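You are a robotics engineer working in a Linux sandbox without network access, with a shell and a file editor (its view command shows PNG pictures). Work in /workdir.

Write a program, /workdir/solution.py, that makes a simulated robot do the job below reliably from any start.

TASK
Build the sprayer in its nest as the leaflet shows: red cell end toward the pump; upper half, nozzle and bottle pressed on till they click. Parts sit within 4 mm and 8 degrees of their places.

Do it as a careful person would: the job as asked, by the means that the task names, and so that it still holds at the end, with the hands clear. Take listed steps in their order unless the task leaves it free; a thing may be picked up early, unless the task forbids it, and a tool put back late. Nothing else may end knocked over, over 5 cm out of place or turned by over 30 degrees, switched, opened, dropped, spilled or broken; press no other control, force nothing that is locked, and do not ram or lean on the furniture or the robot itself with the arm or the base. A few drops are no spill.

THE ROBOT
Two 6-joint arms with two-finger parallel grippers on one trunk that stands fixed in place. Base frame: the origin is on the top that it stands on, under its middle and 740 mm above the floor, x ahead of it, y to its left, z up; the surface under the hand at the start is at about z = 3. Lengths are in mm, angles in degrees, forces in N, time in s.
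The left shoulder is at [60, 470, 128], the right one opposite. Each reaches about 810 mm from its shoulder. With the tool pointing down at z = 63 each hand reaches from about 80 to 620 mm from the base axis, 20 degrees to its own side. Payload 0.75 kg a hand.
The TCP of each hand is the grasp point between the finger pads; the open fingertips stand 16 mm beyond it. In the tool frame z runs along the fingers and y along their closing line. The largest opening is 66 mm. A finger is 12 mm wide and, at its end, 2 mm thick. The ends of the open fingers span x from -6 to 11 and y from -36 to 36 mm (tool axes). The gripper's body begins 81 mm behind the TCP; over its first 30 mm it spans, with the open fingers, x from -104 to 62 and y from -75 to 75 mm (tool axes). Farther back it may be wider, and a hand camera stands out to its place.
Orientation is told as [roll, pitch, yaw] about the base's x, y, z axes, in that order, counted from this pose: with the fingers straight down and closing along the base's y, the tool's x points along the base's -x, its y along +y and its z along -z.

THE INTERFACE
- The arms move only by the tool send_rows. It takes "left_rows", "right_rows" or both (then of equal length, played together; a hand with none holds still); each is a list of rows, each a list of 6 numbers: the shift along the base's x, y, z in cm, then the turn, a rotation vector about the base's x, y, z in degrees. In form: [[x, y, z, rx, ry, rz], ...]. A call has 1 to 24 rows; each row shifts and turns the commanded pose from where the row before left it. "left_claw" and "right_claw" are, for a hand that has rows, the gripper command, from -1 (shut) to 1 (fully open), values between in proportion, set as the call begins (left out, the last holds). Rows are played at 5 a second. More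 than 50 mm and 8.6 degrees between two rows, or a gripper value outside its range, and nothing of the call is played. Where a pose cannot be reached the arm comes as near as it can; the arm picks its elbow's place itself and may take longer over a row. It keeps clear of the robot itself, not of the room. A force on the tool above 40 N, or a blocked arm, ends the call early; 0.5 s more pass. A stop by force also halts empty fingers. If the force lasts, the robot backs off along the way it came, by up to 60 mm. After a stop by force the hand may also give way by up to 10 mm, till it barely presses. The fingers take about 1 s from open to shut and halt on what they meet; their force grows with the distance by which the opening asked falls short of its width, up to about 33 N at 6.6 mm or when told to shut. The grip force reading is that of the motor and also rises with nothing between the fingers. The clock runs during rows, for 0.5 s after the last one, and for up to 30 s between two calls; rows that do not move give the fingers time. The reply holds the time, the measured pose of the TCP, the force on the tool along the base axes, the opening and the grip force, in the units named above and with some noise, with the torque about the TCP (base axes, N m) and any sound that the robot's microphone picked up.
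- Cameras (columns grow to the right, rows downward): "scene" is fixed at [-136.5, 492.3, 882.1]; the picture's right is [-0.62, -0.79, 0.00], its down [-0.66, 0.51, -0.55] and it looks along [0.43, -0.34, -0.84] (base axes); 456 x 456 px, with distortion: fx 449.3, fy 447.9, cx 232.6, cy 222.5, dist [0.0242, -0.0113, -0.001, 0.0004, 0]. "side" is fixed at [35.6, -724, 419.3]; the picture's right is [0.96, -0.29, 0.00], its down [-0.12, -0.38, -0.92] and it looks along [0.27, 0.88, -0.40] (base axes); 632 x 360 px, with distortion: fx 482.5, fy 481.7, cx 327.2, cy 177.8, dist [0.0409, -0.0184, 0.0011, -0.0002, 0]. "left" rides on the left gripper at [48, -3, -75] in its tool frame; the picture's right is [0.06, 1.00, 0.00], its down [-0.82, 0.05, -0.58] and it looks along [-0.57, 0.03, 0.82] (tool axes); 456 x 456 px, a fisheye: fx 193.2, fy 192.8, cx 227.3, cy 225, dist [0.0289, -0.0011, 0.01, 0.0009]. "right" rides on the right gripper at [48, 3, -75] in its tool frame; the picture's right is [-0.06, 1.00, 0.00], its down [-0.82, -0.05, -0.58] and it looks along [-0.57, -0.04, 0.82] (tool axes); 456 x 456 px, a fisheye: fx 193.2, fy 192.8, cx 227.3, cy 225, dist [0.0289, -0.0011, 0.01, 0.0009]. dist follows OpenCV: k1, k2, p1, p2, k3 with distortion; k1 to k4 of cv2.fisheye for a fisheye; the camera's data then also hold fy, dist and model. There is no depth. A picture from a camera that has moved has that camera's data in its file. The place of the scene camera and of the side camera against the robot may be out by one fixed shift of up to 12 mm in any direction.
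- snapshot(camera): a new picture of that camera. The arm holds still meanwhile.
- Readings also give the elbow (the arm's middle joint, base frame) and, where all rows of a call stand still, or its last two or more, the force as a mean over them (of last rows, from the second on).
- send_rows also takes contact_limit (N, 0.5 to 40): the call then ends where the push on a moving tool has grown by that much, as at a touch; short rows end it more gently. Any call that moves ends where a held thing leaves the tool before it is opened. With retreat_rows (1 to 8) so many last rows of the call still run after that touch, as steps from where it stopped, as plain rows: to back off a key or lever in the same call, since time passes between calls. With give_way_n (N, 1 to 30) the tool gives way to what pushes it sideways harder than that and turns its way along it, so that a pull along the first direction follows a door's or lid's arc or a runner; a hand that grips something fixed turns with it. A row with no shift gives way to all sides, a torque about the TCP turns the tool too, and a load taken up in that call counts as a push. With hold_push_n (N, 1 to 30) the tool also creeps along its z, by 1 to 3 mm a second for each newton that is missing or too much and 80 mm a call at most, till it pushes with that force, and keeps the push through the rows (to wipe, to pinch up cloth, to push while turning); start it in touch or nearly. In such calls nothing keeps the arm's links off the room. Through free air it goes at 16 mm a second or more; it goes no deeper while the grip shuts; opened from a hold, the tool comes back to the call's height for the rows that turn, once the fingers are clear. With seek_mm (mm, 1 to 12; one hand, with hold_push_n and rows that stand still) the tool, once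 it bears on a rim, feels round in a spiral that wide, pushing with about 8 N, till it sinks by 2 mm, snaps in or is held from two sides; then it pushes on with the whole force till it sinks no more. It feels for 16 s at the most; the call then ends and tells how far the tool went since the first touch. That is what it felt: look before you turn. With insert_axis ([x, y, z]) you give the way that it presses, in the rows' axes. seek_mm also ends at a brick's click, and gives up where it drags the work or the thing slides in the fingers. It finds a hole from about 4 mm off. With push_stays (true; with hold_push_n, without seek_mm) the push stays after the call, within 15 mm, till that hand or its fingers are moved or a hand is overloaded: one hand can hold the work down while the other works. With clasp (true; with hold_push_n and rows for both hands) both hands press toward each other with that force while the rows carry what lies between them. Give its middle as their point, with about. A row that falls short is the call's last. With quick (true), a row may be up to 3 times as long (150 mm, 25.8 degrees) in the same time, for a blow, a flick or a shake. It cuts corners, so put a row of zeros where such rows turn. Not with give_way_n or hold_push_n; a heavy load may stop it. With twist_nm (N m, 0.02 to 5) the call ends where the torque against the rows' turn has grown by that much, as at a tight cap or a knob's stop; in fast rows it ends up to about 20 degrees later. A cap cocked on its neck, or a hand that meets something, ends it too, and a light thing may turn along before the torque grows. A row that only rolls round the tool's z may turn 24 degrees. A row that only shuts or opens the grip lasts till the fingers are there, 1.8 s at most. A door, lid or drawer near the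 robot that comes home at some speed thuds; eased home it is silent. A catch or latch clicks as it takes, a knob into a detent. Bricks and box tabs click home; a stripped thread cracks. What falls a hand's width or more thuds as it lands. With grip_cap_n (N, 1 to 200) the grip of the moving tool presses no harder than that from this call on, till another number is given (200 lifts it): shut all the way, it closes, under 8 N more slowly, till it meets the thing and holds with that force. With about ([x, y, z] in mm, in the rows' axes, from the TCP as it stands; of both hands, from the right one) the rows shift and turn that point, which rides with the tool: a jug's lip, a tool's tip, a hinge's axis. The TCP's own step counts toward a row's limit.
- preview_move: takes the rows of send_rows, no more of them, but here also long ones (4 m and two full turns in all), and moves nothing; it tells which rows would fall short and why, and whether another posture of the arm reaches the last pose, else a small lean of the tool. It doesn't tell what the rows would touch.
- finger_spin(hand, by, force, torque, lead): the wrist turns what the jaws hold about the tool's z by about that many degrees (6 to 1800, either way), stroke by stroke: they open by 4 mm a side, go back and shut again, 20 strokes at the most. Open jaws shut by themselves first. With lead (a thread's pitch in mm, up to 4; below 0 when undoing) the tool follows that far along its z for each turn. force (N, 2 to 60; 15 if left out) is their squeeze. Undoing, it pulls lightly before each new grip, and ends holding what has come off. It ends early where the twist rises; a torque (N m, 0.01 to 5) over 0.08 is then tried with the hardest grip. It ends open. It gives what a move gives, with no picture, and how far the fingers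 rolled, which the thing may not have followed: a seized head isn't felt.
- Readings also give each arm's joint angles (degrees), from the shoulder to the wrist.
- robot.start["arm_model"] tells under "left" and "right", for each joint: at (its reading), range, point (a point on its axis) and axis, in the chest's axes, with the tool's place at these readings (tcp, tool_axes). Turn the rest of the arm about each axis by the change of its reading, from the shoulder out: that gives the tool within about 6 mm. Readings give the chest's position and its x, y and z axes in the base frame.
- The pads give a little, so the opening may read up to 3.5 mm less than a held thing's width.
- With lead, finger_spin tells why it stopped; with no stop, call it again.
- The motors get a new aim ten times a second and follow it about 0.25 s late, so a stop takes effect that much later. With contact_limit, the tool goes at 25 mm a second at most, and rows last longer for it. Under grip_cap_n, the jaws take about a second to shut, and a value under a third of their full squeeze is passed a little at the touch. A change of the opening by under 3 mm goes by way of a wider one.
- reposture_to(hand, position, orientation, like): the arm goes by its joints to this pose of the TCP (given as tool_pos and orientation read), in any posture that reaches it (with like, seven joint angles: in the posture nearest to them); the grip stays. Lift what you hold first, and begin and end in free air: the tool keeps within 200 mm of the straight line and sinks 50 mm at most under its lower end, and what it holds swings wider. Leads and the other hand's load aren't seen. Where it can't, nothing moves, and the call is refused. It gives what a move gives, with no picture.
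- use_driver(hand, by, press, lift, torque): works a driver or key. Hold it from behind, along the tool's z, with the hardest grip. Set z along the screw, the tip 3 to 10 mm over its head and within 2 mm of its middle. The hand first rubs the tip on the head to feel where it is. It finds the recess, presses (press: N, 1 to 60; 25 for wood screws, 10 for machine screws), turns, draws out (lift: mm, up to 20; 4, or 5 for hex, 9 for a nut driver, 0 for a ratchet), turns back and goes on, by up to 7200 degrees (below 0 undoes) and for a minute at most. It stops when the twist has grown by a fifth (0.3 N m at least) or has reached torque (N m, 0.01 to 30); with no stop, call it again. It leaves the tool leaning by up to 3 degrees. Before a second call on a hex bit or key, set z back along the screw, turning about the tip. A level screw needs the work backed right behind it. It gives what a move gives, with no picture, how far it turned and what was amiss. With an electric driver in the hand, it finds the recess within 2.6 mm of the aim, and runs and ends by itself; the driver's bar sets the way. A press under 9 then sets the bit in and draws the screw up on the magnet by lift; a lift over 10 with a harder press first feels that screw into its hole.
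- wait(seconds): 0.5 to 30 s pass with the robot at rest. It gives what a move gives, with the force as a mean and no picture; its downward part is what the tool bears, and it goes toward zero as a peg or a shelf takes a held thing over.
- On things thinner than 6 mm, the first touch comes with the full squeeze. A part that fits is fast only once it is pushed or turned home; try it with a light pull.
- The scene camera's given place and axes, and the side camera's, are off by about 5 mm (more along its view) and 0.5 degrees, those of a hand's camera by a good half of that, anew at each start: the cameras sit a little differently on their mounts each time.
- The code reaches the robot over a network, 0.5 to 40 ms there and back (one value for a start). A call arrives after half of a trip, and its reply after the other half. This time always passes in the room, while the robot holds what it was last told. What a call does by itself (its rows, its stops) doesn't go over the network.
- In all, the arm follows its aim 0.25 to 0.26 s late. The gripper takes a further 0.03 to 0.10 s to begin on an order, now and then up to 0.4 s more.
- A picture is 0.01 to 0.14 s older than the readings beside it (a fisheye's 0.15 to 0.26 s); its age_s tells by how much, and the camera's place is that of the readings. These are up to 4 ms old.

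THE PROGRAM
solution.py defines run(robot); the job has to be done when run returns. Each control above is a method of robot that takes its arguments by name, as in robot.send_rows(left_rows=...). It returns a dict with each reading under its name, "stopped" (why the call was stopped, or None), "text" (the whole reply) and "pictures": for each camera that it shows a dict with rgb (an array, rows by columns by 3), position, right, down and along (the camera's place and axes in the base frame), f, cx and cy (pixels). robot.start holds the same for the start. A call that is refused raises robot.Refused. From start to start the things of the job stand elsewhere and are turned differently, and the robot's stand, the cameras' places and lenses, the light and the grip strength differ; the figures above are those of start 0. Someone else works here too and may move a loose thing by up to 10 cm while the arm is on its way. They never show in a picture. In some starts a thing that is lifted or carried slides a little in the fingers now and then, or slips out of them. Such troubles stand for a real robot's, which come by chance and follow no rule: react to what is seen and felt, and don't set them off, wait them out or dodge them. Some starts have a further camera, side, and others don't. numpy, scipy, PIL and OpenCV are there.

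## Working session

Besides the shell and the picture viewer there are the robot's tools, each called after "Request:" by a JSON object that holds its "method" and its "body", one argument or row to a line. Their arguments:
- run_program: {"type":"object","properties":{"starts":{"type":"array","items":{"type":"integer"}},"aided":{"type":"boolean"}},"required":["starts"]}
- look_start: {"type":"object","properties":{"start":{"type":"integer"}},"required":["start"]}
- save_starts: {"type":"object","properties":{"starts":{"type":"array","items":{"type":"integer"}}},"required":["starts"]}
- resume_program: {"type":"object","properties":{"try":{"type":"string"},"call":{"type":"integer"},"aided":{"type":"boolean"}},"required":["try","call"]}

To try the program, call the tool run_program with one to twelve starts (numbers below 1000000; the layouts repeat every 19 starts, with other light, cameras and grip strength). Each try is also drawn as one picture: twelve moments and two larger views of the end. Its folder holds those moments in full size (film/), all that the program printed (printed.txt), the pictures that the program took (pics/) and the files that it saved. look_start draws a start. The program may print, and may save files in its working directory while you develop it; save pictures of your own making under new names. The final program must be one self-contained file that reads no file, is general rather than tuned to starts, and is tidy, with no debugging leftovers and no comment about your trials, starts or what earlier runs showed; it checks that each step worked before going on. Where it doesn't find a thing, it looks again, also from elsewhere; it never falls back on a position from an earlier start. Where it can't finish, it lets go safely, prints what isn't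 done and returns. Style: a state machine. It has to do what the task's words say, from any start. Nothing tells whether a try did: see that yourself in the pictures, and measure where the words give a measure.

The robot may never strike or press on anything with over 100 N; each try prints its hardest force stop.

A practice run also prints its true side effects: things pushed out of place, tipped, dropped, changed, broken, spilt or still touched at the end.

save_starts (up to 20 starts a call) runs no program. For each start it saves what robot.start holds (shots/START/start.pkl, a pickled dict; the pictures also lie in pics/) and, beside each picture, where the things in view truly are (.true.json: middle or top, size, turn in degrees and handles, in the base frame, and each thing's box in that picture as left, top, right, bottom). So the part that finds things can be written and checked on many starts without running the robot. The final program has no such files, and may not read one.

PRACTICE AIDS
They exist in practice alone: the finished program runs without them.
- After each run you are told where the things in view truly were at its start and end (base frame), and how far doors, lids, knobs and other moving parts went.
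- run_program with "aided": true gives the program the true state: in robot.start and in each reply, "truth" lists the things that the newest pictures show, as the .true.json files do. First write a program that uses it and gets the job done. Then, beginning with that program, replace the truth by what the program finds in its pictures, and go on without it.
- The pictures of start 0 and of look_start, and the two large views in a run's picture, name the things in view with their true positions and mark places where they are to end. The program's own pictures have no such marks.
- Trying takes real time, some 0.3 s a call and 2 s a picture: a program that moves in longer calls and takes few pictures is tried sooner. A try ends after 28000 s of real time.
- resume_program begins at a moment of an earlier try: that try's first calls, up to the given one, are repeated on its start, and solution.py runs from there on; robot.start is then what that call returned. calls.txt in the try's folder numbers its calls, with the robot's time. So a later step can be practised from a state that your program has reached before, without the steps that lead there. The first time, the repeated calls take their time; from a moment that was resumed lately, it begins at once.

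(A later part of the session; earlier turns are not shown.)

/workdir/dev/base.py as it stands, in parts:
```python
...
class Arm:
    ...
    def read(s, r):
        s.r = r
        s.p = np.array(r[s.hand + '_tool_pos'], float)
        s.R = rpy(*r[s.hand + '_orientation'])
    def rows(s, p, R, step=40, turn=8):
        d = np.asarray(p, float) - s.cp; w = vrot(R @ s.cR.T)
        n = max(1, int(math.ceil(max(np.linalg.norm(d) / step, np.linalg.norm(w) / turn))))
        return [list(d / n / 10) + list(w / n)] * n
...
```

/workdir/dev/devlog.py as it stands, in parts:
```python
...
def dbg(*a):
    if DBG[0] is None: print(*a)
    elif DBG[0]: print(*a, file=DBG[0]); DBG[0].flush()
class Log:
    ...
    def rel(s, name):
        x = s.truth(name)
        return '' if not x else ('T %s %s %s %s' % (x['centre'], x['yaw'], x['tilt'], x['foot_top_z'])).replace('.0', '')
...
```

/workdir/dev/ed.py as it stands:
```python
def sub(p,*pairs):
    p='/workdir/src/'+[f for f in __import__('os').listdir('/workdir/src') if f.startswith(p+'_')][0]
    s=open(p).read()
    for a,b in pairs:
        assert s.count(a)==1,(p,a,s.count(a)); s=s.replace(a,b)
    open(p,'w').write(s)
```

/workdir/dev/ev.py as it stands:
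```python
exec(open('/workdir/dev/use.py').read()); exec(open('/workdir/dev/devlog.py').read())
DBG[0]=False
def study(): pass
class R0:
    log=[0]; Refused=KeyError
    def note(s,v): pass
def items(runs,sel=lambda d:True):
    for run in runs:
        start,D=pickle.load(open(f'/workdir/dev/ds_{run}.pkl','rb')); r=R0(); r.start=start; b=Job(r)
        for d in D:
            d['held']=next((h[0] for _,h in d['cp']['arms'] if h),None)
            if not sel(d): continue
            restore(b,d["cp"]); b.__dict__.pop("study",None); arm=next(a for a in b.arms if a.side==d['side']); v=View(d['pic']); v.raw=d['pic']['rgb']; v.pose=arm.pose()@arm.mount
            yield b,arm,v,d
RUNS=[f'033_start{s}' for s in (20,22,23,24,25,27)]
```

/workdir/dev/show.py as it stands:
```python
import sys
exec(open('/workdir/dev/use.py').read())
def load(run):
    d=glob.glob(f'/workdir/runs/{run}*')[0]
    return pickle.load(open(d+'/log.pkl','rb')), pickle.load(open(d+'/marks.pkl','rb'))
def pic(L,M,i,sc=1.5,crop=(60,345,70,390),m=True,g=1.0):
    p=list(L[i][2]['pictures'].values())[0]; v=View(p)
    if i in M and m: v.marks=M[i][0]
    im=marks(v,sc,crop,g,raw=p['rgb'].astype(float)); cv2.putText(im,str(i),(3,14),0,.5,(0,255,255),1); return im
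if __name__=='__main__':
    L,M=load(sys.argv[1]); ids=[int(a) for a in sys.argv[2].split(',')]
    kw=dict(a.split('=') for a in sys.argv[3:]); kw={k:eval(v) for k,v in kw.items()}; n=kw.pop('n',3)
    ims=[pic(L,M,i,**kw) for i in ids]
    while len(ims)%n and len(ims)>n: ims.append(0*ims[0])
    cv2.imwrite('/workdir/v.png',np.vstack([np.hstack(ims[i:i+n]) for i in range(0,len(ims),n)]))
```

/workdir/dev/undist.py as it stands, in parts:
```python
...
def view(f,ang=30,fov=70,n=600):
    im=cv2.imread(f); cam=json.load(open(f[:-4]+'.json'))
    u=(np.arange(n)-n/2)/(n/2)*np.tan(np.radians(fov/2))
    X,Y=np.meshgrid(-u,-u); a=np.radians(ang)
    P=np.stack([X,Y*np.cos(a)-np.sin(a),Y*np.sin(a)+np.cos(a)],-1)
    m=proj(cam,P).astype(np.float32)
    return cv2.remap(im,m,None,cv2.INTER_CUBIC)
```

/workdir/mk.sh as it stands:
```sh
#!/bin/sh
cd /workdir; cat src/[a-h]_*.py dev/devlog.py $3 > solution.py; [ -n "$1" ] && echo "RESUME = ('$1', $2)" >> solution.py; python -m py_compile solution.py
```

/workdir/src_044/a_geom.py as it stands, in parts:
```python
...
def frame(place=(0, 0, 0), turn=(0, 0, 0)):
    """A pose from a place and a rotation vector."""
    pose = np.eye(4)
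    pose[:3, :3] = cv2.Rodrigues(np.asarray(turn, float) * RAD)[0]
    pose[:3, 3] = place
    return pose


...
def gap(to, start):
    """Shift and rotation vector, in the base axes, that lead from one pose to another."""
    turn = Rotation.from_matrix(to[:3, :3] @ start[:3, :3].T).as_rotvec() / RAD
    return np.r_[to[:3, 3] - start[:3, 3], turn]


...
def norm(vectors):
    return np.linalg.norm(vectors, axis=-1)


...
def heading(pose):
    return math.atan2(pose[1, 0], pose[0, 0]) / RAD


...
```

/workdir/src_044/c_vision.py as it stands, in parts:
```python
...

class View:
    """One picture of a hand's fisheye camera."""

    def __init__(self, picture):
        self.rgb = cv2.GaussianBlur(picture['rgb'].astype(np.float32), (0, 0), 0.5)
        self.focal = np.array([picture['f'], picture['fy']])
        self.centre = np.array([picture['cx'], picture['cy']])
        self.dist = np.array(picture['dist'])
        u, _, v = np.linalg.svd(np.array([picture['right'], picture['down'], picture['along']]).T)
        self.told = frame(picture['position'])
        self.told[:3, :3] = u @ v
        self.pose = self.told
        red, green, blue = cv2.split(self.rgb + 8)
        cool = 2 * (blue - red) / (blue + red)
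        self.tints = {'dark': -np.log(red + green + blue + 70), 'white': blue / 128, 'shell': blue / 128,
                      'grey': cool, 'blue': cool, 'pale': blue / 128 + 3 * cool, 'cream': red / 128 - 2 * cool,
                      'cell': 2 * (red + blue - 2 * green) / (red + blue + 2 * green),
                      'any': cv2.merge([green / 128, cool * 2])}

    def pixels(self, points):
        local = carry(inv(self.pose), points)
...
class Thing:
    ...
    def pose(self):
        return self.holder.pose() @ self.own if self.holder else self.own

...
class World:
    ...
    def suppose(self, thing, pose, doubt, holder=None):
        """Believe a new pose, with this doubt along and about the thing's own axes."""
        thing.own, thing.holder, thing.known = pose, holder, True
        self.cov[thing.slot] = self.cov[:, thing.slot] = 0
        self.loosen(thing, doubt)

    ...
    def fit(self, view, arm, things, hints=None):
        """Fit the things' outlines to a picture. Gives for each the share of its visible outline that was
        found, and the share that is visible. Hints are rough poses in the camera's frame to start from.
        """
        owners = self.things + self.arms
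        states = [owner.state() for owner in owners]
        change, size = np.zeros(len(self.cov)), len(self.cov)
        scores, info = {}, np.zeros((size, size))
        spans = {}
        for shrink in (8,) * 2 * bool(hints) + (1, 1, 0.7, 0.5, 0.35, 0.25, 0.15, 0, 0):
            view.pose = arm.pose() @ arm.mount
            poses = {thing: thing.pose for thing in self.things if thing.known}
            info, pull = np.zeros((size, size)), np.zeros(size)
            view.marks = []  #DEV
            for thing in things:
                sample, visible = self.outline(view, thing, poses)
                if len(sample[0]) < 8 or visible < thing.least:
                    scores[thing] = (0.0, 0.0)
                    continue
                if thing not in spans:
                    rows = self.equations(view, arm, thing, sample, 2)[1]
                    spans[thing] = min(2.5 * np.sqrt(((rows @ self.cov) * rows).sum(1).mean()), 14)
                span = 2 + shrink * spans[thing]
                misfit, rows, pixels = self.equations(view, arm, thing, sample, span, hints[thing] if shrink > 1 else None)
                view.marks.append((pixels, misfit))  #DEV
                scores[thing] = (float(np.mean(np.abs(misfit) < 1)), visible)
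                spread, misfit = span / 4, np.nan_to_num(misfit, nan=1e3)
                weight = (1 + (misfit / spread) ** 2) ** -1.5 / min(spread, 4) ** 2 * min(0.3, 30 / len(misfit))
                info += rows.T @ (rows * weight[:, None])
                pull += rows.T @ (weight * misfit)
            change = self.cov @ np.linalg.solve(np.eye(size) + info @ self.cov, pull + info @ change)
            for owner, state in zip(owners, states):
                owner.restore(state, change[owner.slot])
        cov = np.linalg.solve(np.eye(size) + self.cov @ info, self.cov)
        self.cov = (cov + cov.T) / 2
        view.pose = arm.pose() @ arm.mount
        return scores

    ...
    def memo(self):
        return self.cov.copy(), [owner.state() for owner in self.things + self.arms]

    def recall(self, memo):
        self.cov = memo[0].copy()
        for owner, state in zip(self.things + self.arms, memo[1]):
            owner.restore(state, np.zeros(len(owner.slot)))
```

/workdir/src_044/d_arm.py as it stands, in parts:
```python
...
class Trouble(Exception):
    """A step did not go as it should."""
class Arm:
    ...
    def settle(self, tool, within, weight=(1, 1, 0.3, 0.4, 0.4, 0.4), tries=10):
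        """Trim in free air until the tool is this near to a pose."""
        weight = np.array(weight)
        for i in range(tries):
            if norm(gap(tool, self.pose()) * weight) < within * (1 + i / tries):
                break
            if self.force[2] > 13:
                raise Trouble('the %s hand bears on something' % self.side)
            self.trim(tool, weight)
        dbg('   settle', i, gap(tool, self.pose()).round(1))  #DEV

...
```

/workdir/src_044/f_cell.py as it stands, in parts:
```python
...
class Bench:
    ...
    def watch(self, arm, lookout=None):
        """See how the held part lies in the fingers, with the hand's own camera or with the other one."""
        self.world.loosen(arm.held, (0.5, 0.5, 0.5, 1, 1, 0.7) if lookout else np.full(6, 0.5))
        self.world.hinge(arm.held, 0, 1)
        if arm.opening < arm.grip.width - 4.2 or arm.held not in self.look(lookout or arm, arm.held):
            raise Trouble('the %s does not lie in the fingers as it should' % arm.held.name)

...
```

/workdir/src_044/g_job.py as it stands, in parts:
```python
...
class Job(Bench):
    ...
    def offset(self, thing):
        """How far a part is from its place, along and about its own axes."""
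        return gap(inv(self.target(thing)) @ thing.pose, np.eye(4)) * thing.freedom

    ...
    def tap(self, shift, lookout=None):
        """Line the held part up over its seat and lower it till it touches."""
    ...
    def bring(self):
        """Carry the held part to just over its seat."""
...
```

```bash
cd /workdir; rm dev/ds_033*; sed -i "s/^RUNS=.*/RUNS=[f'044_start{s}' for s in (30,31,33,34,35,36,37)]/" dev/ev.py
python - <<'E'
exec(open('/workdir/dev/ed.py').read())
sub('c',("""                scores[thing] = (float(np.mean(np.abs(misfit) < 1)), visible)
                spread, misfit = span / 4, np.nan_to_num(misfit, nan=1e3)
                weight = (1 + (misfit / spread) ** 2) ** -1.5 / min(spread, 4) ** 2 * min(0.3, 30 / len(misfit))
                info += rows.T @ (rows * weight[:, None])
                pull += rows.T @ (weight * misfit)
""","""                spread, misfit = span / 4, np.nan_to_num(misfit, nan=1e3)
                left = misfit - halos.get(thing, 0)
                scores[thing] = (float(np.mean(np.abs(left) < 1)), visible)
                weight = (1 + (left / spread) ** 2) ** -1.5 / min(spread, 4) ** 2 * min(0.3, 30 / len(misfit))
                share = weight / (weight.sum() + HALO[0] ** -2)
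                halos[thing] = share @ misfit
                view.halos = halos  #DEV
                info += rows.T @ (rows * weight[:, None]) - np.outer(weight @ rows, share @ rows)
                pull += rows.T @ (weight * (misfit - halos[thing]))
"""),("        spans = {}\n","        spans, halos = {}, {}\n"),
("class View:","HALO = [0.01]\nCELLT = [None]\nclass View:"),
("""                      'any': cv2.merge([green / 128, cool * 2])}
""","""                      'any': cv2.merge([green / 128, cool * 2])}
        if CELLT[0]: self.tints['cell'] = CELLT[0](red, green, blue)
"""))
E
cat > dev/ev2.py <<'E'
exec(open('/workdir/dev/ev.py').read())
import collections
V={'ratio':None,'lin':lambda r,g,b:(r+b-2*g)/250,'semi':lambda r,g,b:2*(r+b-2*g)/((r+b+2*g)*0.4+300)}
C=[('ratio',0.01),('ratio',0.7),('lin',0.01),('lin',0.7),('semi',0.7)]
R=collections.defaultdict(list)
for b,arm,v,d in items(RUNS,lambda d:'cell' in d['things'] and d['held'] is None):
    t=d['truth']['purple battery cell']; c=b.things['cell']; memo=b.world.memo()
    near=b.lower in b.seated and norm(b.offset(c)[:2])<6
    row=[]
    for tint,h in C:
        CELLT[0]=V[tint]; HALO[0]=h; b.world.recall(memo); w=View(d['pic']); w.pose=v.pose
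        P=c.own.copy(); P[2,3]=t['centre'][2]
        if near: P=frame(P[:3,3],(0,0,heading(P)))
        b.world.suppose(c,P,(3,3,4,5,5,5))
        sc=b.world.fit(w,arm,[x for x in (b.nest,b.lower if b.lower in b.seated else None,c) if x])
        z=c.own[2,3]-t['centre'][2]; tilt=np.degrees(np.arcsin(c.own[2,0]))
        R[(near,tint,h)].append((z,sc[c][0],w.halos.get(c,0))); row.append('%5.1f %5.1f %.2f %4.1f'%(z,tilt,sc[c][0],w.halos.get(c,0)))
    if near and d['i']<260: print(d['run'][-2:],'%3d'%d['i'],d['side'][0],'z%d'%t['centre'][2],'h%3d'%v.pose[2,3],' | '.join(row))
for k in sorted(R): a=np.array(R[k]); print(k,len(a),a.mean(0).round(2),a.std(0).round(2))
E
time python dev/ev2.py
```

```text
30 128 l z23 h156   2.9  -2.2 0.98  0.0 |   1.1  -1.7 0.92  0.3 |  -0.3   1.0 1.00 -0.0 |   0.6   0.2 1.00 -0.2 |   0.4  -0.2 1.00 -0.0
30 130 l z23 h132   1.8   0.5 0.95 -0.0 |   1.9   0.2 0.95 -0.0 |  -0.2   1.1 1.00 -0.0 |   0.8   0.9 1.00 -0.2 |   1.4  -0.2 1.00 -0.2
30 148 l z23 h153   3.6  -2.0 0.84  0.0 |   1.2  -0.3 0.89  0.8 |   1.0   0.1 1.00 -0.0 |   2.3   0.0 1.00 -0.1 |   2.7  -0.2 1.00  0.0
30 150 l z23 h198   5.0  -0.6 0.69  0.0 |   1.5  -0.8 0.92  0.9 |   1.0   0.7 0.94 -0.0 |   1.9   0.3 0.95 -0.1 |   1.9  -0.2 0.94  0.2
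30 152 l z23 h199   7.0  -0.6 0.83  0.0 |   2.5  -0.8 0.94  0.8 |   1.0   0.8 0.97 -0.0 |   3.0   0.3 1.00 -0.2 |   2.9  -0.5 1.00  0.1
30 156 l z23 h163   4.6   0.4 0.83  0.0 |   2.7  -0.7 0.91  0.5 |   1.1   3.0 1.00 -0.0 |   2.5   2.1 0.98 -0.2 |   3.0   2.2 0.97 -0.0
30 158 l z23 h137   3.1  -0.2 0.89  0.0 |   3.0  -0.3 0.84  0.1 |   0.1   2.2 0.98 -0.0 |   2.4   1.6 1.00 -0.3 |   2.9   0.2 1.00 -0.1
30 179 l z23 h158   3.3  -1.7 0.84  0.0 |   0.5  -1.0 0.92  0.6 |  -0.3   0.5 1.00 -0.0 |  -0.1   0.5 1.00 -0.1 |   0.2  -1.2 1.00  0.1
30 181 l z23 h134   2.6  -1.0 0.97 -0.0 |   2.9  -1.5 0.98  0.1 |  -0.5   0.5 1.00 -0.0 |   0.3   0.3 1.00 -0.1 |   1.1  -1.3 0.95 -0.1
30 198 l z23 h153   2.9  -1.3 0.87  0.0 |   0.8   0.7 0.95  0.5 |   0.2   0.8 1.00  0.0 |   0.5   0.6 1.00 -0.0 |   1.2   0.3 1.00  0.1
30 200 l z23 h198   5.8  -1.1 0.97  0.0 |   2.0  -1.2 0.97  0.6 |   1.3   0.5 0.95 -0.0 |   2.3   0.1 0.98 -0.1 |   2.1  -0.5 0.97  0.2
30 202 l z23 h201   6.8  -1.4 1.00  0.0 |   2.9  -1.0 0.98  0.6 |   2.0   0.6 1.00 -0.0 |   2.6   0.0 1.00 -0.1 |   3.2  -0.3 1.00  0.2
30 206 l z23 h156   3.8  -0.3 0.86  0.0 |   2.5   0.1 0.95  0.3 |   0.9  -0.3 1.00 -0.0 |   2.1  -0.2 1.00 -0.1 |   2.3  -0.2 1.00  0.0
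30 208 l z23 h129   2.4  -2.8 1.00  0.0 |   1.5  -1.8 1.00  0.2 |   0.2  -0.2 1.00 -0.0 |   0.6  -0.0 1.00 -0.1 |   0.9  -1.3 1.00 -0.0
30 226 l z23 h152   3.8  -3.0 0.84  0.0 |   2.1  -0.4 0.89  0.6 |   1.3  -0.9 1.00 -0.0 |   2.2  -0.3 1.00 -0.1 |   2.7  -1.3 1.00  0.1
30 228 l z23 h200   6.9  -1.1 1.00  0.0 |   3.0  -0.4 1.00  0.6 |   1.9   0.7 1.00 -0.0 |   2.8   0.3 0.98 -0.1 |   3.0  -0.2 1.00  0.1
30 230 l z23 h201   6.8  -1.1 1.00  0.0 |   3.0  -0.7 1.00  0.5 |   1.4   0.7 1.00 -0.0 |   2.2   0.5 1.00 -0.1 |   2.3  -0.1 0.98  0.1
30 234 l z23 h156   4.5  -1.5 0.94  0.0 |   2.9  -1.0 0.92  0.4 |   1.5  -0.2 1.00 -0.0 |   2.7   0.0 1.00 -0.1 |   3.1  -0.7 0.98  0.1
30 236 l z23 h132   2.4  -1.0 0.95  0.0 |   1.7  -0.5 0.95  0.2 |   0.9  -0.6 1.00 -0.0 |   1.5  -0.8 1.00 -0.1 |   2.1  -1.5 1.00 -0.1
30 257 l z23 h152   3.7  -2.3 0.94  0.0 |   1.9  -1.8 0.94  0.4 |   1.3   0.6 1.00 -0.0 |   2.0   0.2 1.00 -0.1 |   2.5  -1.0 0.98 -0.0
30 259 l z23 h199   5.1  -0.4 0.91  0.0 |   2.0  -0.1 0.89  0.3 |   0.8   1.2 0.92 -0.0 |   3.0   0.3 0.98 -0.2 |   2.6   0.2 0.92 -0.1
31 124 r z23 h147   3.5   2.7 0.74  0.0 |   0.7   2.1 0.85  0.6 |  -0.0   2.2 0.89  0.0 |  -0.8   2.0 0.92  0.1 |  -0.3   2.4 0.92  0.2
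33 249 l z27 h156  -1.1  -4.2 0.87  0.0 |  -2.7  -4.3 0.94  0.3 |  -1.5  -2.0 0.74 -0.0 |   0.3  -2.1 0.71 -0.2 |  -1.8  -4.0 0.87  0.0
34 127 l z23 h152   3.6  -3.1 0.81  0.0 |   0.5  -2.0 0.89  0.8 |   0.2  -2.4 0.92  0.0 |  -1.1  -1.6 0.92  0.1 |   0.0  -1.8 0.92  0.5
34 129 l z23 h199   4.3   0.0 0.77  0.0 |   0.9  -0.1 0.86  0.7 |   2.2  -0.2 0.94  0.0 |   1.6  -0.2 0.95  0.0 |   1.4  -0.4 0.94  0.3
34 131 l z23 h202   6.7  -0.1 0.88  0.0 |   3.1  -0.3 0.98  0.7 |   2.6   0.7 0.98 -0.0 |   3.0   0.3 0.98 -0.0 |   3.6  -0.2 1.00  0.2
34 135 l z23 h163   4.0  -1.1 1.00  0.0 |   1.9  -0.7 1.00  0.5 |   0.0   0.1 1.00 -0.0 |   1.1  -0.0 1.00 -0.1 |   1.8  -0.6 1.00  0.1
34 137 l z23 h138   3.3  -3.3 0.89  0.0 |   0.6  -1.5 0.95  0.6 |   0.4  -1.3 0.97 -0.0 |   0.2  -1.0 0.97  0.0 |   0.5  -1.7 0.95  0.2
34 148 l z23 h155   1.2   1.3 0.85  0.0 |  -1.3   0.8 0.87  0.4 |   0.2   3.7 0.95  0.0 |  -2.2   2.6 0.97  0.3 |  -1.8   1.5 0.94  0.4
34 150 l z23 h129   1.5  -0.1 0.87  0.0 |   0.6  -0.2 0.87  0.3 |   0.4   3.2 0.88  0.0 |  -1.1   3.2 0.88  0.2 |  -0.7   1.6 0.90  0.3
34 206 l z23 h152   1.8  -1.3 0.76  0.0 |  -0.1  -1.2 0.84  0.6 |   0.8   1.6 0.95  0.0 |  -1.4   0.5 0.98  0.3 |  -2.0  -0.4 0.95  0.5
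34 208 l z23 h131   0.7  -0.6 0.81  0.0 |  -0.2  -0.5 0.77  0.3 |   0.8   3.7 0.90  0.0 |  -0.9   2.9 0.90  0.2 |  -1.2   1.3 0.93  0.4
34 224 l z23 h153   2.9   1.6 0.94  0.0 |   0.4   0.4 0.95  0.3 |   0.7   2.9 0.95  0.0 |  -0.9   2.2 0.92  0.2 |  -0.5   1.8 0.92  0.3
35 132 l z23 h155   3.5  -1.0 0.82  0.0 |   2.1  -1.5 0.85  0.4 |  -0.0   0.9 0.94 -0.0 |   0.5   0.4 0.94 -0.1 |   0.5  -1.2 0.94  0.2
35 134 l z23 h198   5.3   0.3 0.92  0.0 |   3.7  -0.4 0.73  0.7 |   2.1   0.6 0.98 -0.0 |   3.1   0.1 0.98 -0.1 |   3.2   0.3 0.98  0.3
35 136 l z23 h200   5.5   0.4 0.77  0.0 |   1.4  -1.0 0.83  1.0 |   2.1   0.4 1.00 -0.0 |   2.9   0.3 1.00 -0.1 |   2.8  -0.4 1.00  0.3
35 140 l z23 h160   3.9  -1.3 0.89  0.0 |   2.6  -1.6 0.90  0.4 |  -0.3   1.0 1.00 -0.0 |   0.6   0.5 0.98 -0.1 |   1.2  -0.5 0.98  0.1
35 142 l z23 h136   2.8  -2.0 0.85  0.0 |   2.1  -1.2 0.85  0.2 |   0.4  -0.1 0.94  0.0 |   0.5  -0.1 0.94 -0.0 |   1.1  -1.9 0.90  0.2
35 157 l z23 h157   2.7   0.1 0.84  0.0 |   1.1  -2.8 0.90  0.7 |   0.2   0.3 1.00  0.0 |   0.4   0.4 1.00  0.0 |  -0.4  -1.8 1.00  0.4
35 159 l z23 h198   6.0  -0.6 0.77  0.0 |   1.0  -1.2 0.92  1.0 |   1.8   0.5 0.98 -0.0 |   2.3   0.1 1.00 -0.1 |   2.3  -0.8 1.00  0.4
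35 161 l z23 h199   6.2  -0.4 0.81  0.0 |   1.9  -0.2 0.88  0.9 |   2.3   0.4 0.98 -0.0 |   2.5   0.1 0.98 -0.0 |   2.7  -0.1 0.98  0.4
35 165 l z23 h164   3.2  -0.2 0.84  0.0 |   1.5  -0.8 0.94  0.4 |   0.3  -0.2 1.00 -0.0 |   0.8  -0.3 1.00 -0.1 |   0.3  -1.2 1.00  0.3
35 167 l z23 h141   2.3  -0.4 0.98 -0.0 |   2.3  -0.2 0.97  0.1 |  -0.1  -0.7 0.98 -0.0 |   0.2  -0.5 1.00 -0.0 |   0.7  -1.9 0.98  0.1
35 177 l z23 h156   3.8   1.6 0.84  0.0 |  -0.1   0.6 0.87  0.5 |   1.2   3.2 0.92  0.0 |  -1.4   2.4 0.92  0.2 |  -0.6   2.3 0.95  0.4
35 179 l z23 h128   2.4   1.9 0.93  0.0 |   0.3   0.9 0.95  0.4 |   0.3   3.0 0.90  0.0 |  -0.6   2.6 0.92  0.1 |  -0.7   2.5 0.93  0.2
35 201 l z23 h147   3.4   3.7 0.91  0.0 |  -0.5   2.1 0.86  0.6 |   1.3   3.8 0.88  0.0 |  -0.7   3.2 0.88  0.2 |  -1.1   3.2 0.90  0.4
35 203 l z23 h200   7.4   0.2 0.97  0.0 |   3.0   0.5 0.98  0.7 |   2.5   0.1 1.00 -0.0 |   3.4  -0.1 1.00 -0.1 |   3.5  -0.4 1.00  0.3
35 205 l z23 h201   7.4  -0.2 0.95  0.0 |   2.7   0.5 0.94  0.7 |   2.7  -0.2 1.00  0.0 |   2.9  -0.1 1.00  0.0 |   3.1   0.1 0.98  0.3
35 209 l z23 h158   4.7  -2.5 0.94  0.0 |   0.7  -1.6 0.97  0.8 |   0.4  -2.2 0.90  0.0 |  -0.6  -2.2 0.92  0.1 |  -0.2  -2.8 0.90  0.4
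35 211 l z23 h132   2.9  -1.5 0.84  0.0 |   1.1   0.0 0.87  0.3 |   1.2  -1.3 0.88  0.0 |   0.6  -1.5 0.90  0.1 |   0.9  -2.4 0.90  0.4
35 223 l z23 h166   0.4  -2.3 0.84  0.0 |  -0.4  -2.4 0.89  0.1 |   0.8  -0.8 1.00  0.0 |   0.1  -0.6 1.00  0.1 |   0.1  -1.9 0.98  0.2
35 225 l z23 h137   1.9  -1.7 0.94 -0.0 |  -0.5  -0.6 0.97  0.0 |   0.5   0.5 1.00  0.0 |  -0.9  -0.7 1.00  0.2 |  -0.5  -0.1 0.97  0.1
36 150 l z27 h154  -2.5  -0.1 0.82 -0.0 |  -0.6  -0.6 0.82 -0.2 |  -3.0   1.7 0.84 -0.0 |  -0.7   2.1 0.81 -0.3 |  -0.6   1.6 0.84 -0.2
37 111 r z23 h150   2.1  -0.8 0.95  0.0 |   2.2  -0.5 0.90  0.1 |  -1.8   0.1 1.00 -0.0 |   0.5  -0.7 1.00 -0.2 |   0.3  -0.5 0.97 -0.1
(False, 'lin', 0.01) 24 [-0.39  0.94 -0.  ] [1.09 0.07 0.  ]
(False, 'lin', 0.7) 24 [ 0.26  0.94 -0.09] [1.12 0.08 0.14]
(False, 'ratio', 0.01) 24 [0.46 0.92 0.  ] [1.48 0.07 0.  ]
(False, 'ratio', 0.7) 24 [0.46 0.91 0.03] [1.37 0.08 0.21]
(False, 'semi', 0.7) 24 [ 0.45  0.95 -0.05] [1.2  0.05 0.16]
(np.True_, 'lin', 0.01) 68 [ 0.66  0.97 -0.  ] [1.07 0.05 0.  ]
(np.True_, 'lin', 0.7) 68 [ 1.04  0.97 -0.05] [1.45 0.05 0.14]
(np.True_, 'ratio', 0.01) 68 [3.51 0.89 0.  ] [2.04 0.08 0.  ]
(np.True_, 'ratio', 0.7) 68 [1.38 0.92 0.45] [1.26 0.06 0.28]
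(np.True_, 'semi', 0.7) 68 [1.22 0.97 0.14] [1.54 0.04 0.18]
real	1m2.652s
user	1m57.387s
sys	0m0.306s
```

```bash
cd /workdir; cp src_044/c_vision.py src/c_vision.py; python - <<'E'
exec(open('/workdir/dev/ed.py').read())
sub('c',("'cell': 2 * (red + blue - 2 * green) / (red + blue + 2 * green),\n                      'any'","'cell': (red + blue - 2 * green) / 250, 'any'"))
E
for s in 31 33 36 37 34; do echo == $s; grep -v "guess" runs/044_start$s/dbg.txt | awk '/STATE slot switch/{p=1} /STATE inspect/{p=0} p' | grep -v "plan\|STATE rec" | cut -c1-130 | head -42; done
```

```text
== 31
STATE slot switch panel call 267
   look 269 l nest 0.97/0.12 lower half 0.77/0.49 switch panel 0.85/0.61
   look 272 l nest 1.00/0.10 lower half 0.87/0.41 switch panel 0.84/0.59
SETBACK the left hand bears on something
STATE slot switch panel call 282
   look 284 l nest 0.97/0.11 lower half 0.24/0.38 switch panel 0.84/0.59
   look 287 l nest 1.00/0.10 lower half 0.22/0.40 switch panel 0.83/0.56
   settle 9 [-0.6 -1.4  1.1  0.5 -2.5  0.1]
   touch 2.8 F -3.0 8.31 lag 1.2
   look 304 l nest 1.00/0.10 lower half 0.67/0.40 switch panel 0.90/0.57
   settle 2 [ 0.3  0.1  2.   0.6 -0.1  0.1]
   touch 6.0 F 1.8 8.33 lag 1.4
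   look 312 l nest 1.00/0.10 lower half 0.79/0.38 switch panel 0.89/0.50
   felt [-0.52 -0.52]
   offset switch panel [-0.3 -0.7 -0.2 -0.4 -0.5  0.3] T [393, 71, 28] 0 90 [10, 45]
STATE release switch panel call 312
STATE check switch panel call 316
   look 317 l nest 0.91/0.21 lower half 0.76/0.55 switch panel 0.90/0.95
   offset switch panel [ 0.4 -0.5 -0.2  0.  -0.1  0.4] T [393, 71, 28] 0 90 [10, 45]
STATE choose switch panel call 317
== 33
STATE slot switch panel call 412
   look 414 l nest 0.94/0.19 lower half 0.49/0.51 switch panel 0.97/0.59
   look 417 l nest 1.00/0.09 lower half 0.40/0.40 switch panel 0.94/0.59
SETBACK the left hand bears on something
STATE slot switch panel call 425
   look 427 l nest 1.00/0.12 lower half 0.44/0.51 switch panel 1.00/0.57
   look 430 l nest 0.86/0.09 lower half 0.43/0.42 switch panel 1.00/0.57
SETBACK the left hand bears on something
STATE slot switch panel call 439
   look 441 l nest 0.94/0.13 lower half 0.60/0.53 switch panel 0.97/0.59
   look 444 l nest 1.00/0.09 lower half 0.52/0.40 switch panel 0.94/0.59
   settle 9 [-2.9 -1.1 -0.9  0.2 -2.1 -1.5]
   touch 0.0 F -2.6 7.15 lag 1.0
   look 459 l nest 0.88/0.11 lower half 0.84/0.44 switch panel 0.97/0.59
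   settle 5 [ 0.4 -0.2 -1.3 -1.2  1.3  0.1]
   touch 12.1 F -2.1 9.17 lag 1.5
   look 475 l nest 1.00/0.11 lower half 0.77/0.35 switch panel 1.00/0.52
   felt [-5.48 -5.48]
   offset switch panel [-0.4  0.5  0.   1.6 -1.5  0.1] T [292, 123, 28] 0 91 [10, 46]
   look 477 l nest 0.97/0.11 lower half 0.68/0.41 switch panel 0.97/0.57
   settle 4 [-0.5  0.  -0.2 -0.5 -0.1  0. ]
   touch 10.8 F 0.2 6.27 lag 1.3
   look 490 l nest 1.00/0.11 lower half 0.76/0.35 switch panel 1.00/0.57
   felt [-5.12  2.59]
   offset switch panel [-0.5  0.6  0.4  1.3 -0.1 -0.2] T [292, 123, 28] 0 90 [9, 48]
   look 492 l nest 0.94/0.11 lower half 0.73/0.41 switch panel 1.00/0.57
   settle 7 [-0.5  0.4  0.5 -0.9 -0.5  0.1]
   touch 10.6 F -0.5 8.2 lag 1.3
   look 508 l nest 0.88/0.11 lower half 0.68/0.36 switch panel 1.00/0.52
   felt [-5.    2.36]
   offset switch panel [-0.3 -0.2 -0.8  1.5  0.3 -0.3] T [293, 122, 29] 0 90 [9, 48]
   look 510 l nest 0.97/0.11 lower half 0.80/0.36 switch panel 0.97/0.57
   settle 2 [ 0.3 -0.2  1.2  0.  -0.5  0.1]
   touch 9.7 F 2.1 8.51 lag 1.2
   look 520 l nest 0.97/0.12 lower half 0.74/0.36 switch panel 0.97/0.57
   felt [-5.03  2.22]
   offset switch panel [-0.2 -0.1  0.3  0.3  0.2 -0. ] T [293, 122, 29] 0 89 [9, 49]
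   look 522 l nest 1.00/0.10 lower half 0.75/0.39 switch panel 0.97/0.57
   settle 3 [ 0.1  0.1 -0.1 -0.7 -1.1 -0. ]
   touch 10.7 F 0.1 6.83 lag 1.3
   look 534 l nest 0.97/0.12 lower half 0.78/0.34 switch panel 0.97/0.57
   felt [-4.8   2.48]
== 36
STATE slot switch panel call 297
   look 299 l nest 0.94/0.12 lower half 0.45/0.48 switch panel 0.87/0.56
   look 302 l nest 1.00/0.09 lower half 0.47/0.39 switch panel 0.91/0.59
SETBACK the left hand bears on something
STATE slot switch panel call 310
   look 312 l nest 1.00/0.11 lower half 0.60/0.41 switch panel 1.00/0.59
   look 315 l nest 0.82/0.11 lower half 0.53/0.41 switch panel 0.97/0.59
   settle 9 [-2.9 -2.2  0.3  0.8 -2.  -0. ]
   touch 0.3 F 2.4 8.56 lag 1.3
   look 330 l nest 0.94/0.12 lower half 0.68/0.43 switch panel 0.97/0.59
   settle 5 [-0.1  0.4 -1.2 -1.   1.4 -0.4]
   touch 12.1 F 1.4 7.38 lag 1.2
   look 343 l nest 1.00/0.10 lower half 0.78/0.33 switch panel 1.00/0.52
   felt [-4.37 -4.37]
   offset switch panel [-0.3  0.3  0.3  1.9 -1.5  0.7] T [392, 123, 28] 0 91 [10, 45]
   look 345 l nest 0.97/0.12 lower half 0.68/0.40 switch panel 0.97/0.57
   settle 2 [-0.4 -0.4  0.4 -0.7 -0.3  0.1]
   touch 7.8 F -0.7 8.03 lag 1.4
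   look 355 l nest 0.97/0.11 lower half 0.70/0.39 switch panel 1.00/0.57
   felt [-1.9   4.71]
   offset switch panel [-0.3 -1.6  2.8  0.4  0.1 -0.1] T [393, 122, 30] -1 90 [12, 49]
   look 357 l nest 1.00/0.10 lower half 0.68/0.40 switch panel 1.00/0.57
   settle 5 [ 0.   0.5  0.6 -0.4 -0.3 -0. ]
   touch 9.7 F 1.6 6.79 lag 1.3
   look 369 l nest 0.97/0.11 lower half 0.74/0.32 switch panel 1.00/0.57
   felt [-3.89  0.26]
   offset switch panel [-0.4  0.6  0.9  1.   0.1  0.3] T [392, 124, 28] 0 90 [9, 47]
STATE release switch panel call 369
STATE check switch panel call 373
   look 374 l nest 0.96/0.21 lower half 0.79/0.56 switch panel 0.93/0.55
   offset switch panel [-0.9  0.7 -0.2  0.3  0.   0.7] T [392, 124, 28] 0 90 [9, 47]
STATE choose switch panel call 374
== 37
STATE slot switch panel call 227
   look 229 r nest 0.95/0.24 lower half 1.00/0.30 switch panel 0.66/0.58
   look 232 r nest 1.00/0.19 lower half 0.82/0.32 switch panel 0.94/0.60
   settle 2 [ 0.1 -0.1 -1.5  0.8 -1.   0.4]
   touch 5.9 F -2.1 13.8 lag 1.2
   look 242 r nest 1.00/0.19 lower half 0.98/0.27 switch panel 0.70/0.60
   settle 6 [-0.2  0.5  1.5  1.6 -0.   0.4]
   touch 5.9 F -2.3 6.6 lag 1.2
   look 254 r nest 1.00/0.18 lower half 0.84/0.32 switch panel 0.88/0.58
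   felt [-0.48 -0.48]
   offset switch panel [ 0.  -0.3 -0.8 -1.4 -0.5 -0.8] T [394, 25, 28] -1 89 [11, 45]
STATE release switch panel call 254
STATE check switch panel call 258
   look 259 r nest 0.94/0.39 lower half 0.78/0.63 switch panel 0.90/0.55
   offset switch panel [ 0.3  0.1 -0.3  0.  -0.  -0.8] T [395, 25, 28] -1 89 [11, 45]
STATE choose switch panel call 259
== 34
STATE slot switch panel call 407
   look 409 l nest 0.93/0.20 lower half 0.87/0.51 switch panel 0.97/0.60
   look 412 l nest 1.00/0.09 lower half 0.85/0.40 switch panel 0.97/0.56
   settle 9 [-0.2  1.  -2.6 -2.2 -0.4  0. ]
   touch 0.1 F 14.4 21.06 lag 1.5
   look 427 l nest 1.00/0.10 lower half 0.77/0.38 switch panel 0.84/0.58
   settle 3 [-0.4 -0.3  1.  -1.3 -0.  -0. ]
   touch 10.8 F -1.7 11.11 lag 1.0
   look 439 l nest 0.86/0.09 lower half 0.77/0.34 switch panel 0.81/0.30
   felt [-7.53 -7.53]
   offset switch panel [-0.1  0.5 -0.3  1.6  0.4 -0.2] T [292, 126, 28] 0 91 [10, 45]
   look 441 l nest 1.00/0.10 lower half 0.76/0.39 switch panel 0.97/0.60
   settle 2 [ 0.3 -0.2  1.2 -0.6 -0.  -0. ]
   touch 10.4 F -2.4 8.07 lag 1.4
   look 453 l nest 0.93/0.10 lower half 0.77/0.35 switch panel 0.94/0.31
   felt [-7.54  2.24]
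   offset switch panel [-0.4  0.3  0.1  0.8  0.2 -0.1] T [291, 126, 28] 0 90 [10, 46]
   look 455 l nest 1.00/0.10 lower half 0.77/0.37 switch panel 0.93/0.56
   settle 3 [-0.2  0.1  1.5 -1.  -0.8  0.1]
   touch 9.6 F -0.4 8.51 lag 1.1
   look 467 l nest 0.90/0.10 lower half 0.81/0.34 switch panel 0.93/0.28
   felt [-7.56  2.23]
   offset switch panel [-0.4  0.4  0.4  1.6  1.1 -0.3] T [291, 127, 28] 0 90 [10, 46]
   look 469 l nest 1.00/0.10 lower half 0.80/0.39 switch panel 0.91/0.61
   settle 2 [ 0.5 -0.1  0.5 -0.6  0.2  0.1]
   touch 10.7 F -2.1 9.11 lag 1.5
   look 482 l nest 0.96/0.09 lower half 0.83/0.35 switch panel 0.90/0.54
   felt [-7.51  2.3 ]
   offset switch panel [-0.4  0.8  0.2  1.1 -0.6 -0.1] T [291, 128, 28] 1 90 [10, 46]
   look 484 l nest 1.00/0.10 lower half 0.81/0.39 switch panel 0.81/0.57
   settle 4 [-0.1  0.  -0.9 -0.9  0.3 -0. ]
   touch 11.4 F -3.6 7.64 lag 1.0
   look 498 l nest 0.93/0.09 lower half 0.81/0.34 switch panel 1.00/0.44
   felt [-6.37  3.38]
   offset switch panel [ 0.7 -0.2  1.4  1.5 -0.5  0.1] T [293, 126, 29] 1 90 [11, 48]
SETBACK the switch panel does not go down into its groove
STATE slot switch panel call 502
   look 504 l nest 0.95/0.14 lower half 0.81/0.54 switch panel 0.97/0.56
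   look 507 l nest 0.82/0.11 lower half 0.56/0.40 switch panel 0.94/0.59
   settle 1 [ 0.2 -0.5 -0.5 -0.4 -0.6 -0.2]
   touch 6.8 F 1.5 8.45 lag 1.2
   look 517 l nest 0.93/0.10 lower half 0.49/0.34 switch panel 0.97/0.56
```

```bash
cd /workdir; python dev/show.py 044_start33 417,459,475,444 sc=2.2 n=2 "crop=(110,300,120,340)" m=False
```

```text
(no output)
```

View /workdir/v.png

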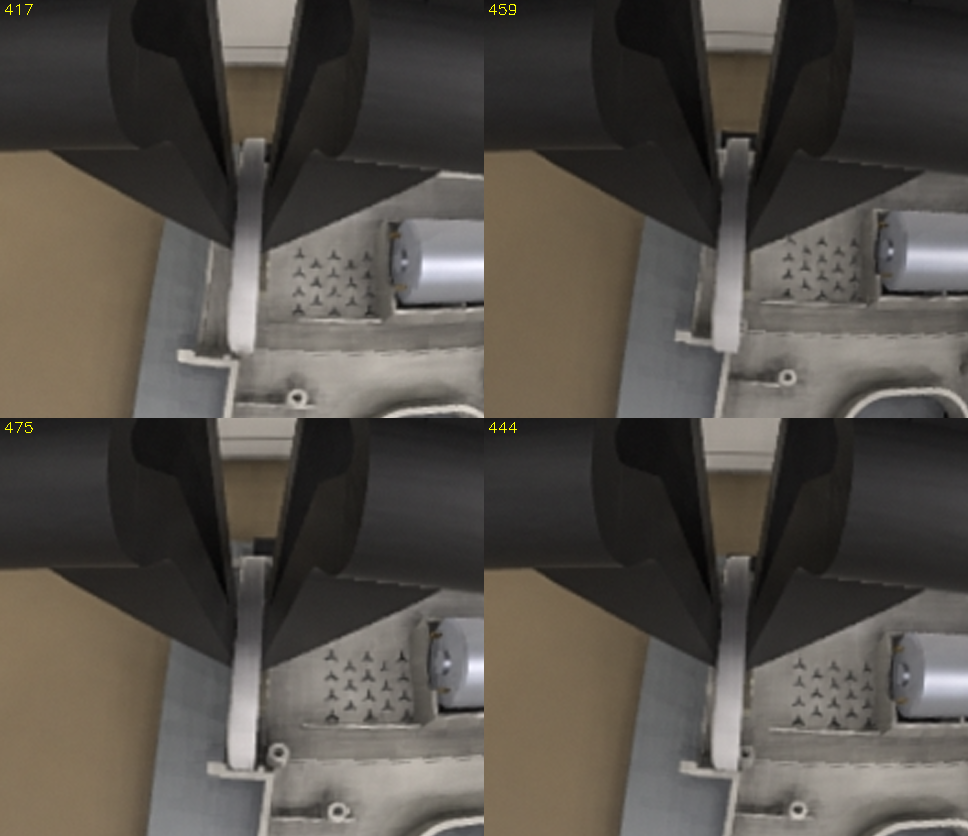

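```bash
cd /workdir; python - <<'E'
exec(open('/workdir/dev/ed.py').read())
sub('d',("""            if norm(gap(tool, self.pose()) * weight) < within * (1 + i / tries):
                break
            if self.force[2] > 13:
                raise Trouble('the %s hand bears on something' % self.side)
""","""            if norm(gap(tool, self.pose()) * weight) < within * (1 + i / tries) or self.force[2] > 12:
                break
"""),('"""Trim in free air until the tool is this near to a pose."""','"""Trim until the tool is this near to a pose, or bears on something."""'))
E
cat > x1.py <<'E'
def experiment(job):
    job.bring(); arm, thing = job.arm, job.thing
    qs = []
    for y in (4.5, 0, 3, 0, 6, 2, 4):
        job.tap(np.array([0, y, 0.])); job.watch(arm); qs.append((y, arm.q))
        dbg('TAP', y, job.offset(thing).round(1), job.robot.rel(thing.name))
    dbg([(y, round((arm.pose(q) @ thing.own)[2, 3], 2)) for y, q in qs])
E
./mk.sh 044_start36 297 x1.py
```

```text
(no output)
```

Request:
{"method": "resume_program", "body": {
  "try": "044_start36",
  "call": 297,
  "aided": true
}}

```text
start 36: the program ran to its end; ended at 469 s after 81 calls; force stops 0; side effects: sg panel is still touched; picture: runs/045_start36/film.png
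truly, at the start (base frame, mm): lower housing half middle [277.0, 322.0, 8.0], turned -112.0 degrees; sprayer pump middle [357.0, 67.0, 20.0], turned 143.0 degrees; purple battery cell middle [440.0, -129.0, 13.0], turned -79.0 degrees; flanged bottle collar middle [280.0, -211.0, 20.0], turned -90.0 degrees; black-keyed switch panel middle [445.0, -174.0, 23.0], turned 0.0 degrees; muzzle plate middle [445.0, -251.0, 23.0], turned 0.0 degrees; upper housing half middle [527.0, 366.0, 10.0], turned -89.0 degrees; spray nozzle middle [384.0, -277.0, 15.0], turned 0.0 degrees; sprayer bottle middle [289.0, -272.0, 24.0], turned -90.0 degrees; sprayer leaflet middle [610.0, -74.0, 133.0], turned -86.0 degrees
truly, at the end (base frame, mm): lower housing half middle [335.0, 31.0, 18.0], turned -90.0 degrees; sprayer pump middle [394.0, 29.0, 28.0], turned -90.0 degrees; purple battery cell middle [298.0, 111.0, 27.0], turned -90.0 degrees; flanged bottle collar middle [368.0, -27.0, 28.0], turned -90.0 degrees; black-keyed switch panel middle [393.0, 128.0, 31.0], turned 0.0 degrees; muzzle plate middle [394.0, -68.0, 28.0], turned 0.0 degrees; upper housing half middle [527.0, 366.0, 10.0], turned -89.0 degrees; spray nozzle middle [384.0, -277.0, 15.0], turned 0.0 degrees; sprayer bottle middle [289.0, -272.0, 24.0], turned -90.0 degrees; sprayer leaflet middle [610.0, -74.0, 133.0], turned -86.0 degrees
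```

```bash
cd /workdir; grep -v "STATE" runs/045_start36/dbg.txt | cut -c1-200
```

```text
   look 299 l nest 0.97/0.11 lower half 0.47/0.49 switch panel 0.90/0.57
   look 302 l nest 1.00/0.10 lower half 0.30/0.34 switch panel 1.00/0.59
   settle 6 [ 0.6 -0.1  1.  -0.7 -0.1 -0.2]
   touch 4.9 F 0.7 8.86 lag 1.5
   look 314 l nest 1.00/0.09 lower half 0.78/0.34 switch panel 0.97/0.59
TAP 4.5 [-0.2  0.8  1.3  0.5 -0.7  0.3] T [392, 127, 28] 1 90 [11, 45]
   look 316 l nest 1.00/0.10 lower half 0.80/0.36 switch panel 1.00/0.59
   settle 3 [ 0.5  0.4  0.6 -0.6 -0.   0.4]
   touch 2.8 F 1.1 7.3 lag 1.3
   look 324 l nest 1.00/0.10 lower half 0.75/0.39 switch panel 1.00/0.59
TAP 0 [ 0.  -2.2  3.4  0.2 -1.1 -0.1] T [393, 124, 30] 0 90 [13, 48]
   look 326 l nest 1.00/0.11 lower half 0.72/0.36 switch panel 1.00/0.57
   settle 1 [-0.2  0.2 -0.3 -0.9  0.4 -0.2]
   touch 3.8 F 0.9 8.72 lag 1.2
   look 332 l nest 1.00/0.10 lower half 0.73/0.32 switch panel 1.00/0.57
TAP 3 [ 0.   2.   3.1  1.  -0.8  0.3] T [393, 127, 30] 1 90 [12, 49]
   look 334 l nest 1.00/0.11 lower half 0.70/0.37 switch panel 0.97/0.57
   settle 3 [ 0.2 -0.2  0.6 -1.  -0.7  0.1]
   touch 5.5 F -3.2 7.95 lag 1.3
   look 344 l nest 0.97/0.11 lower half 0.71/0.35 switch panel 1.00/0.57
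TAP 0 [-0.3 -0.1  0.9  1.  -0.1 -0.1] T [393, 125, 28] 0 90 [9, 47]
   look 346 l nest 1.00/0.10 lower half 0.80/0.34 switch panel 1.00/0.57
   settle 4 [ 0.2 -0.6  0.5 -0.3 -0.6  0. ]
   touch 3.4 F -3.0 6.88 lag 1.4
   look 356 l nest 1.00/0.11 lower half 0.75/0.34 switch panel 1.00/0.57
TAP 6 [-0.4  5.4  3.1 -0.2 -0.1 -0.2] T [393, 130, 31] 0 89 [11, 50]
   look 358 l nest 1.00/0.11 lower half 0.79/0.33 switch panel 1.00/0.56
   settle 1 [ 0.2  0.4 -0.6 -0.6 -0.1  0.1]
   touch 6.7 F -0.7 8.89 lag 1.5
   look 366 l nest 1.00/0.11 lower half 0.72/0.37 switch panel 0.97/0.56
TAP 2 [-0.4 -0.4  1.1  0.4 -0.4 -0. ] T [393, 124, 29] 0 89 [9, 48]
   look 368 l nest 1.00/0.11 lower half 0.77/0.36 switch panel 0.97/0.55
   settle 3 [-0.3  0.5 -0.   0.  -0.3 -0.2]
   touch 4.3 F -2.6 8.68 lag 1.3
   look 378 l nest 1.00/0.11 lower half 0.79/0.34 switch panel 1.00/0.56
TAP 4 [-0.4  2.7  3.  -0.2 -0.  -0.1] T [393, 128, 31] 0 89 [11, 51]
[(4.5, np.float64(27.58)), (0, np.float64(30.12)), (3, np.float64(30.12)), (0, np.float64(28.01)), (6, np.float64(30.33)), (2, np.float64(28.41)), (4, np.float64(30.52))]
END calls 379 real 72 cpu 3
```

```bash
cd /workdir; python dev/show.py 045_start36 299,302,314,316 sc=1.5 n=2 "crop=(40,345,60,400)"
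```

```text
(no output)
```

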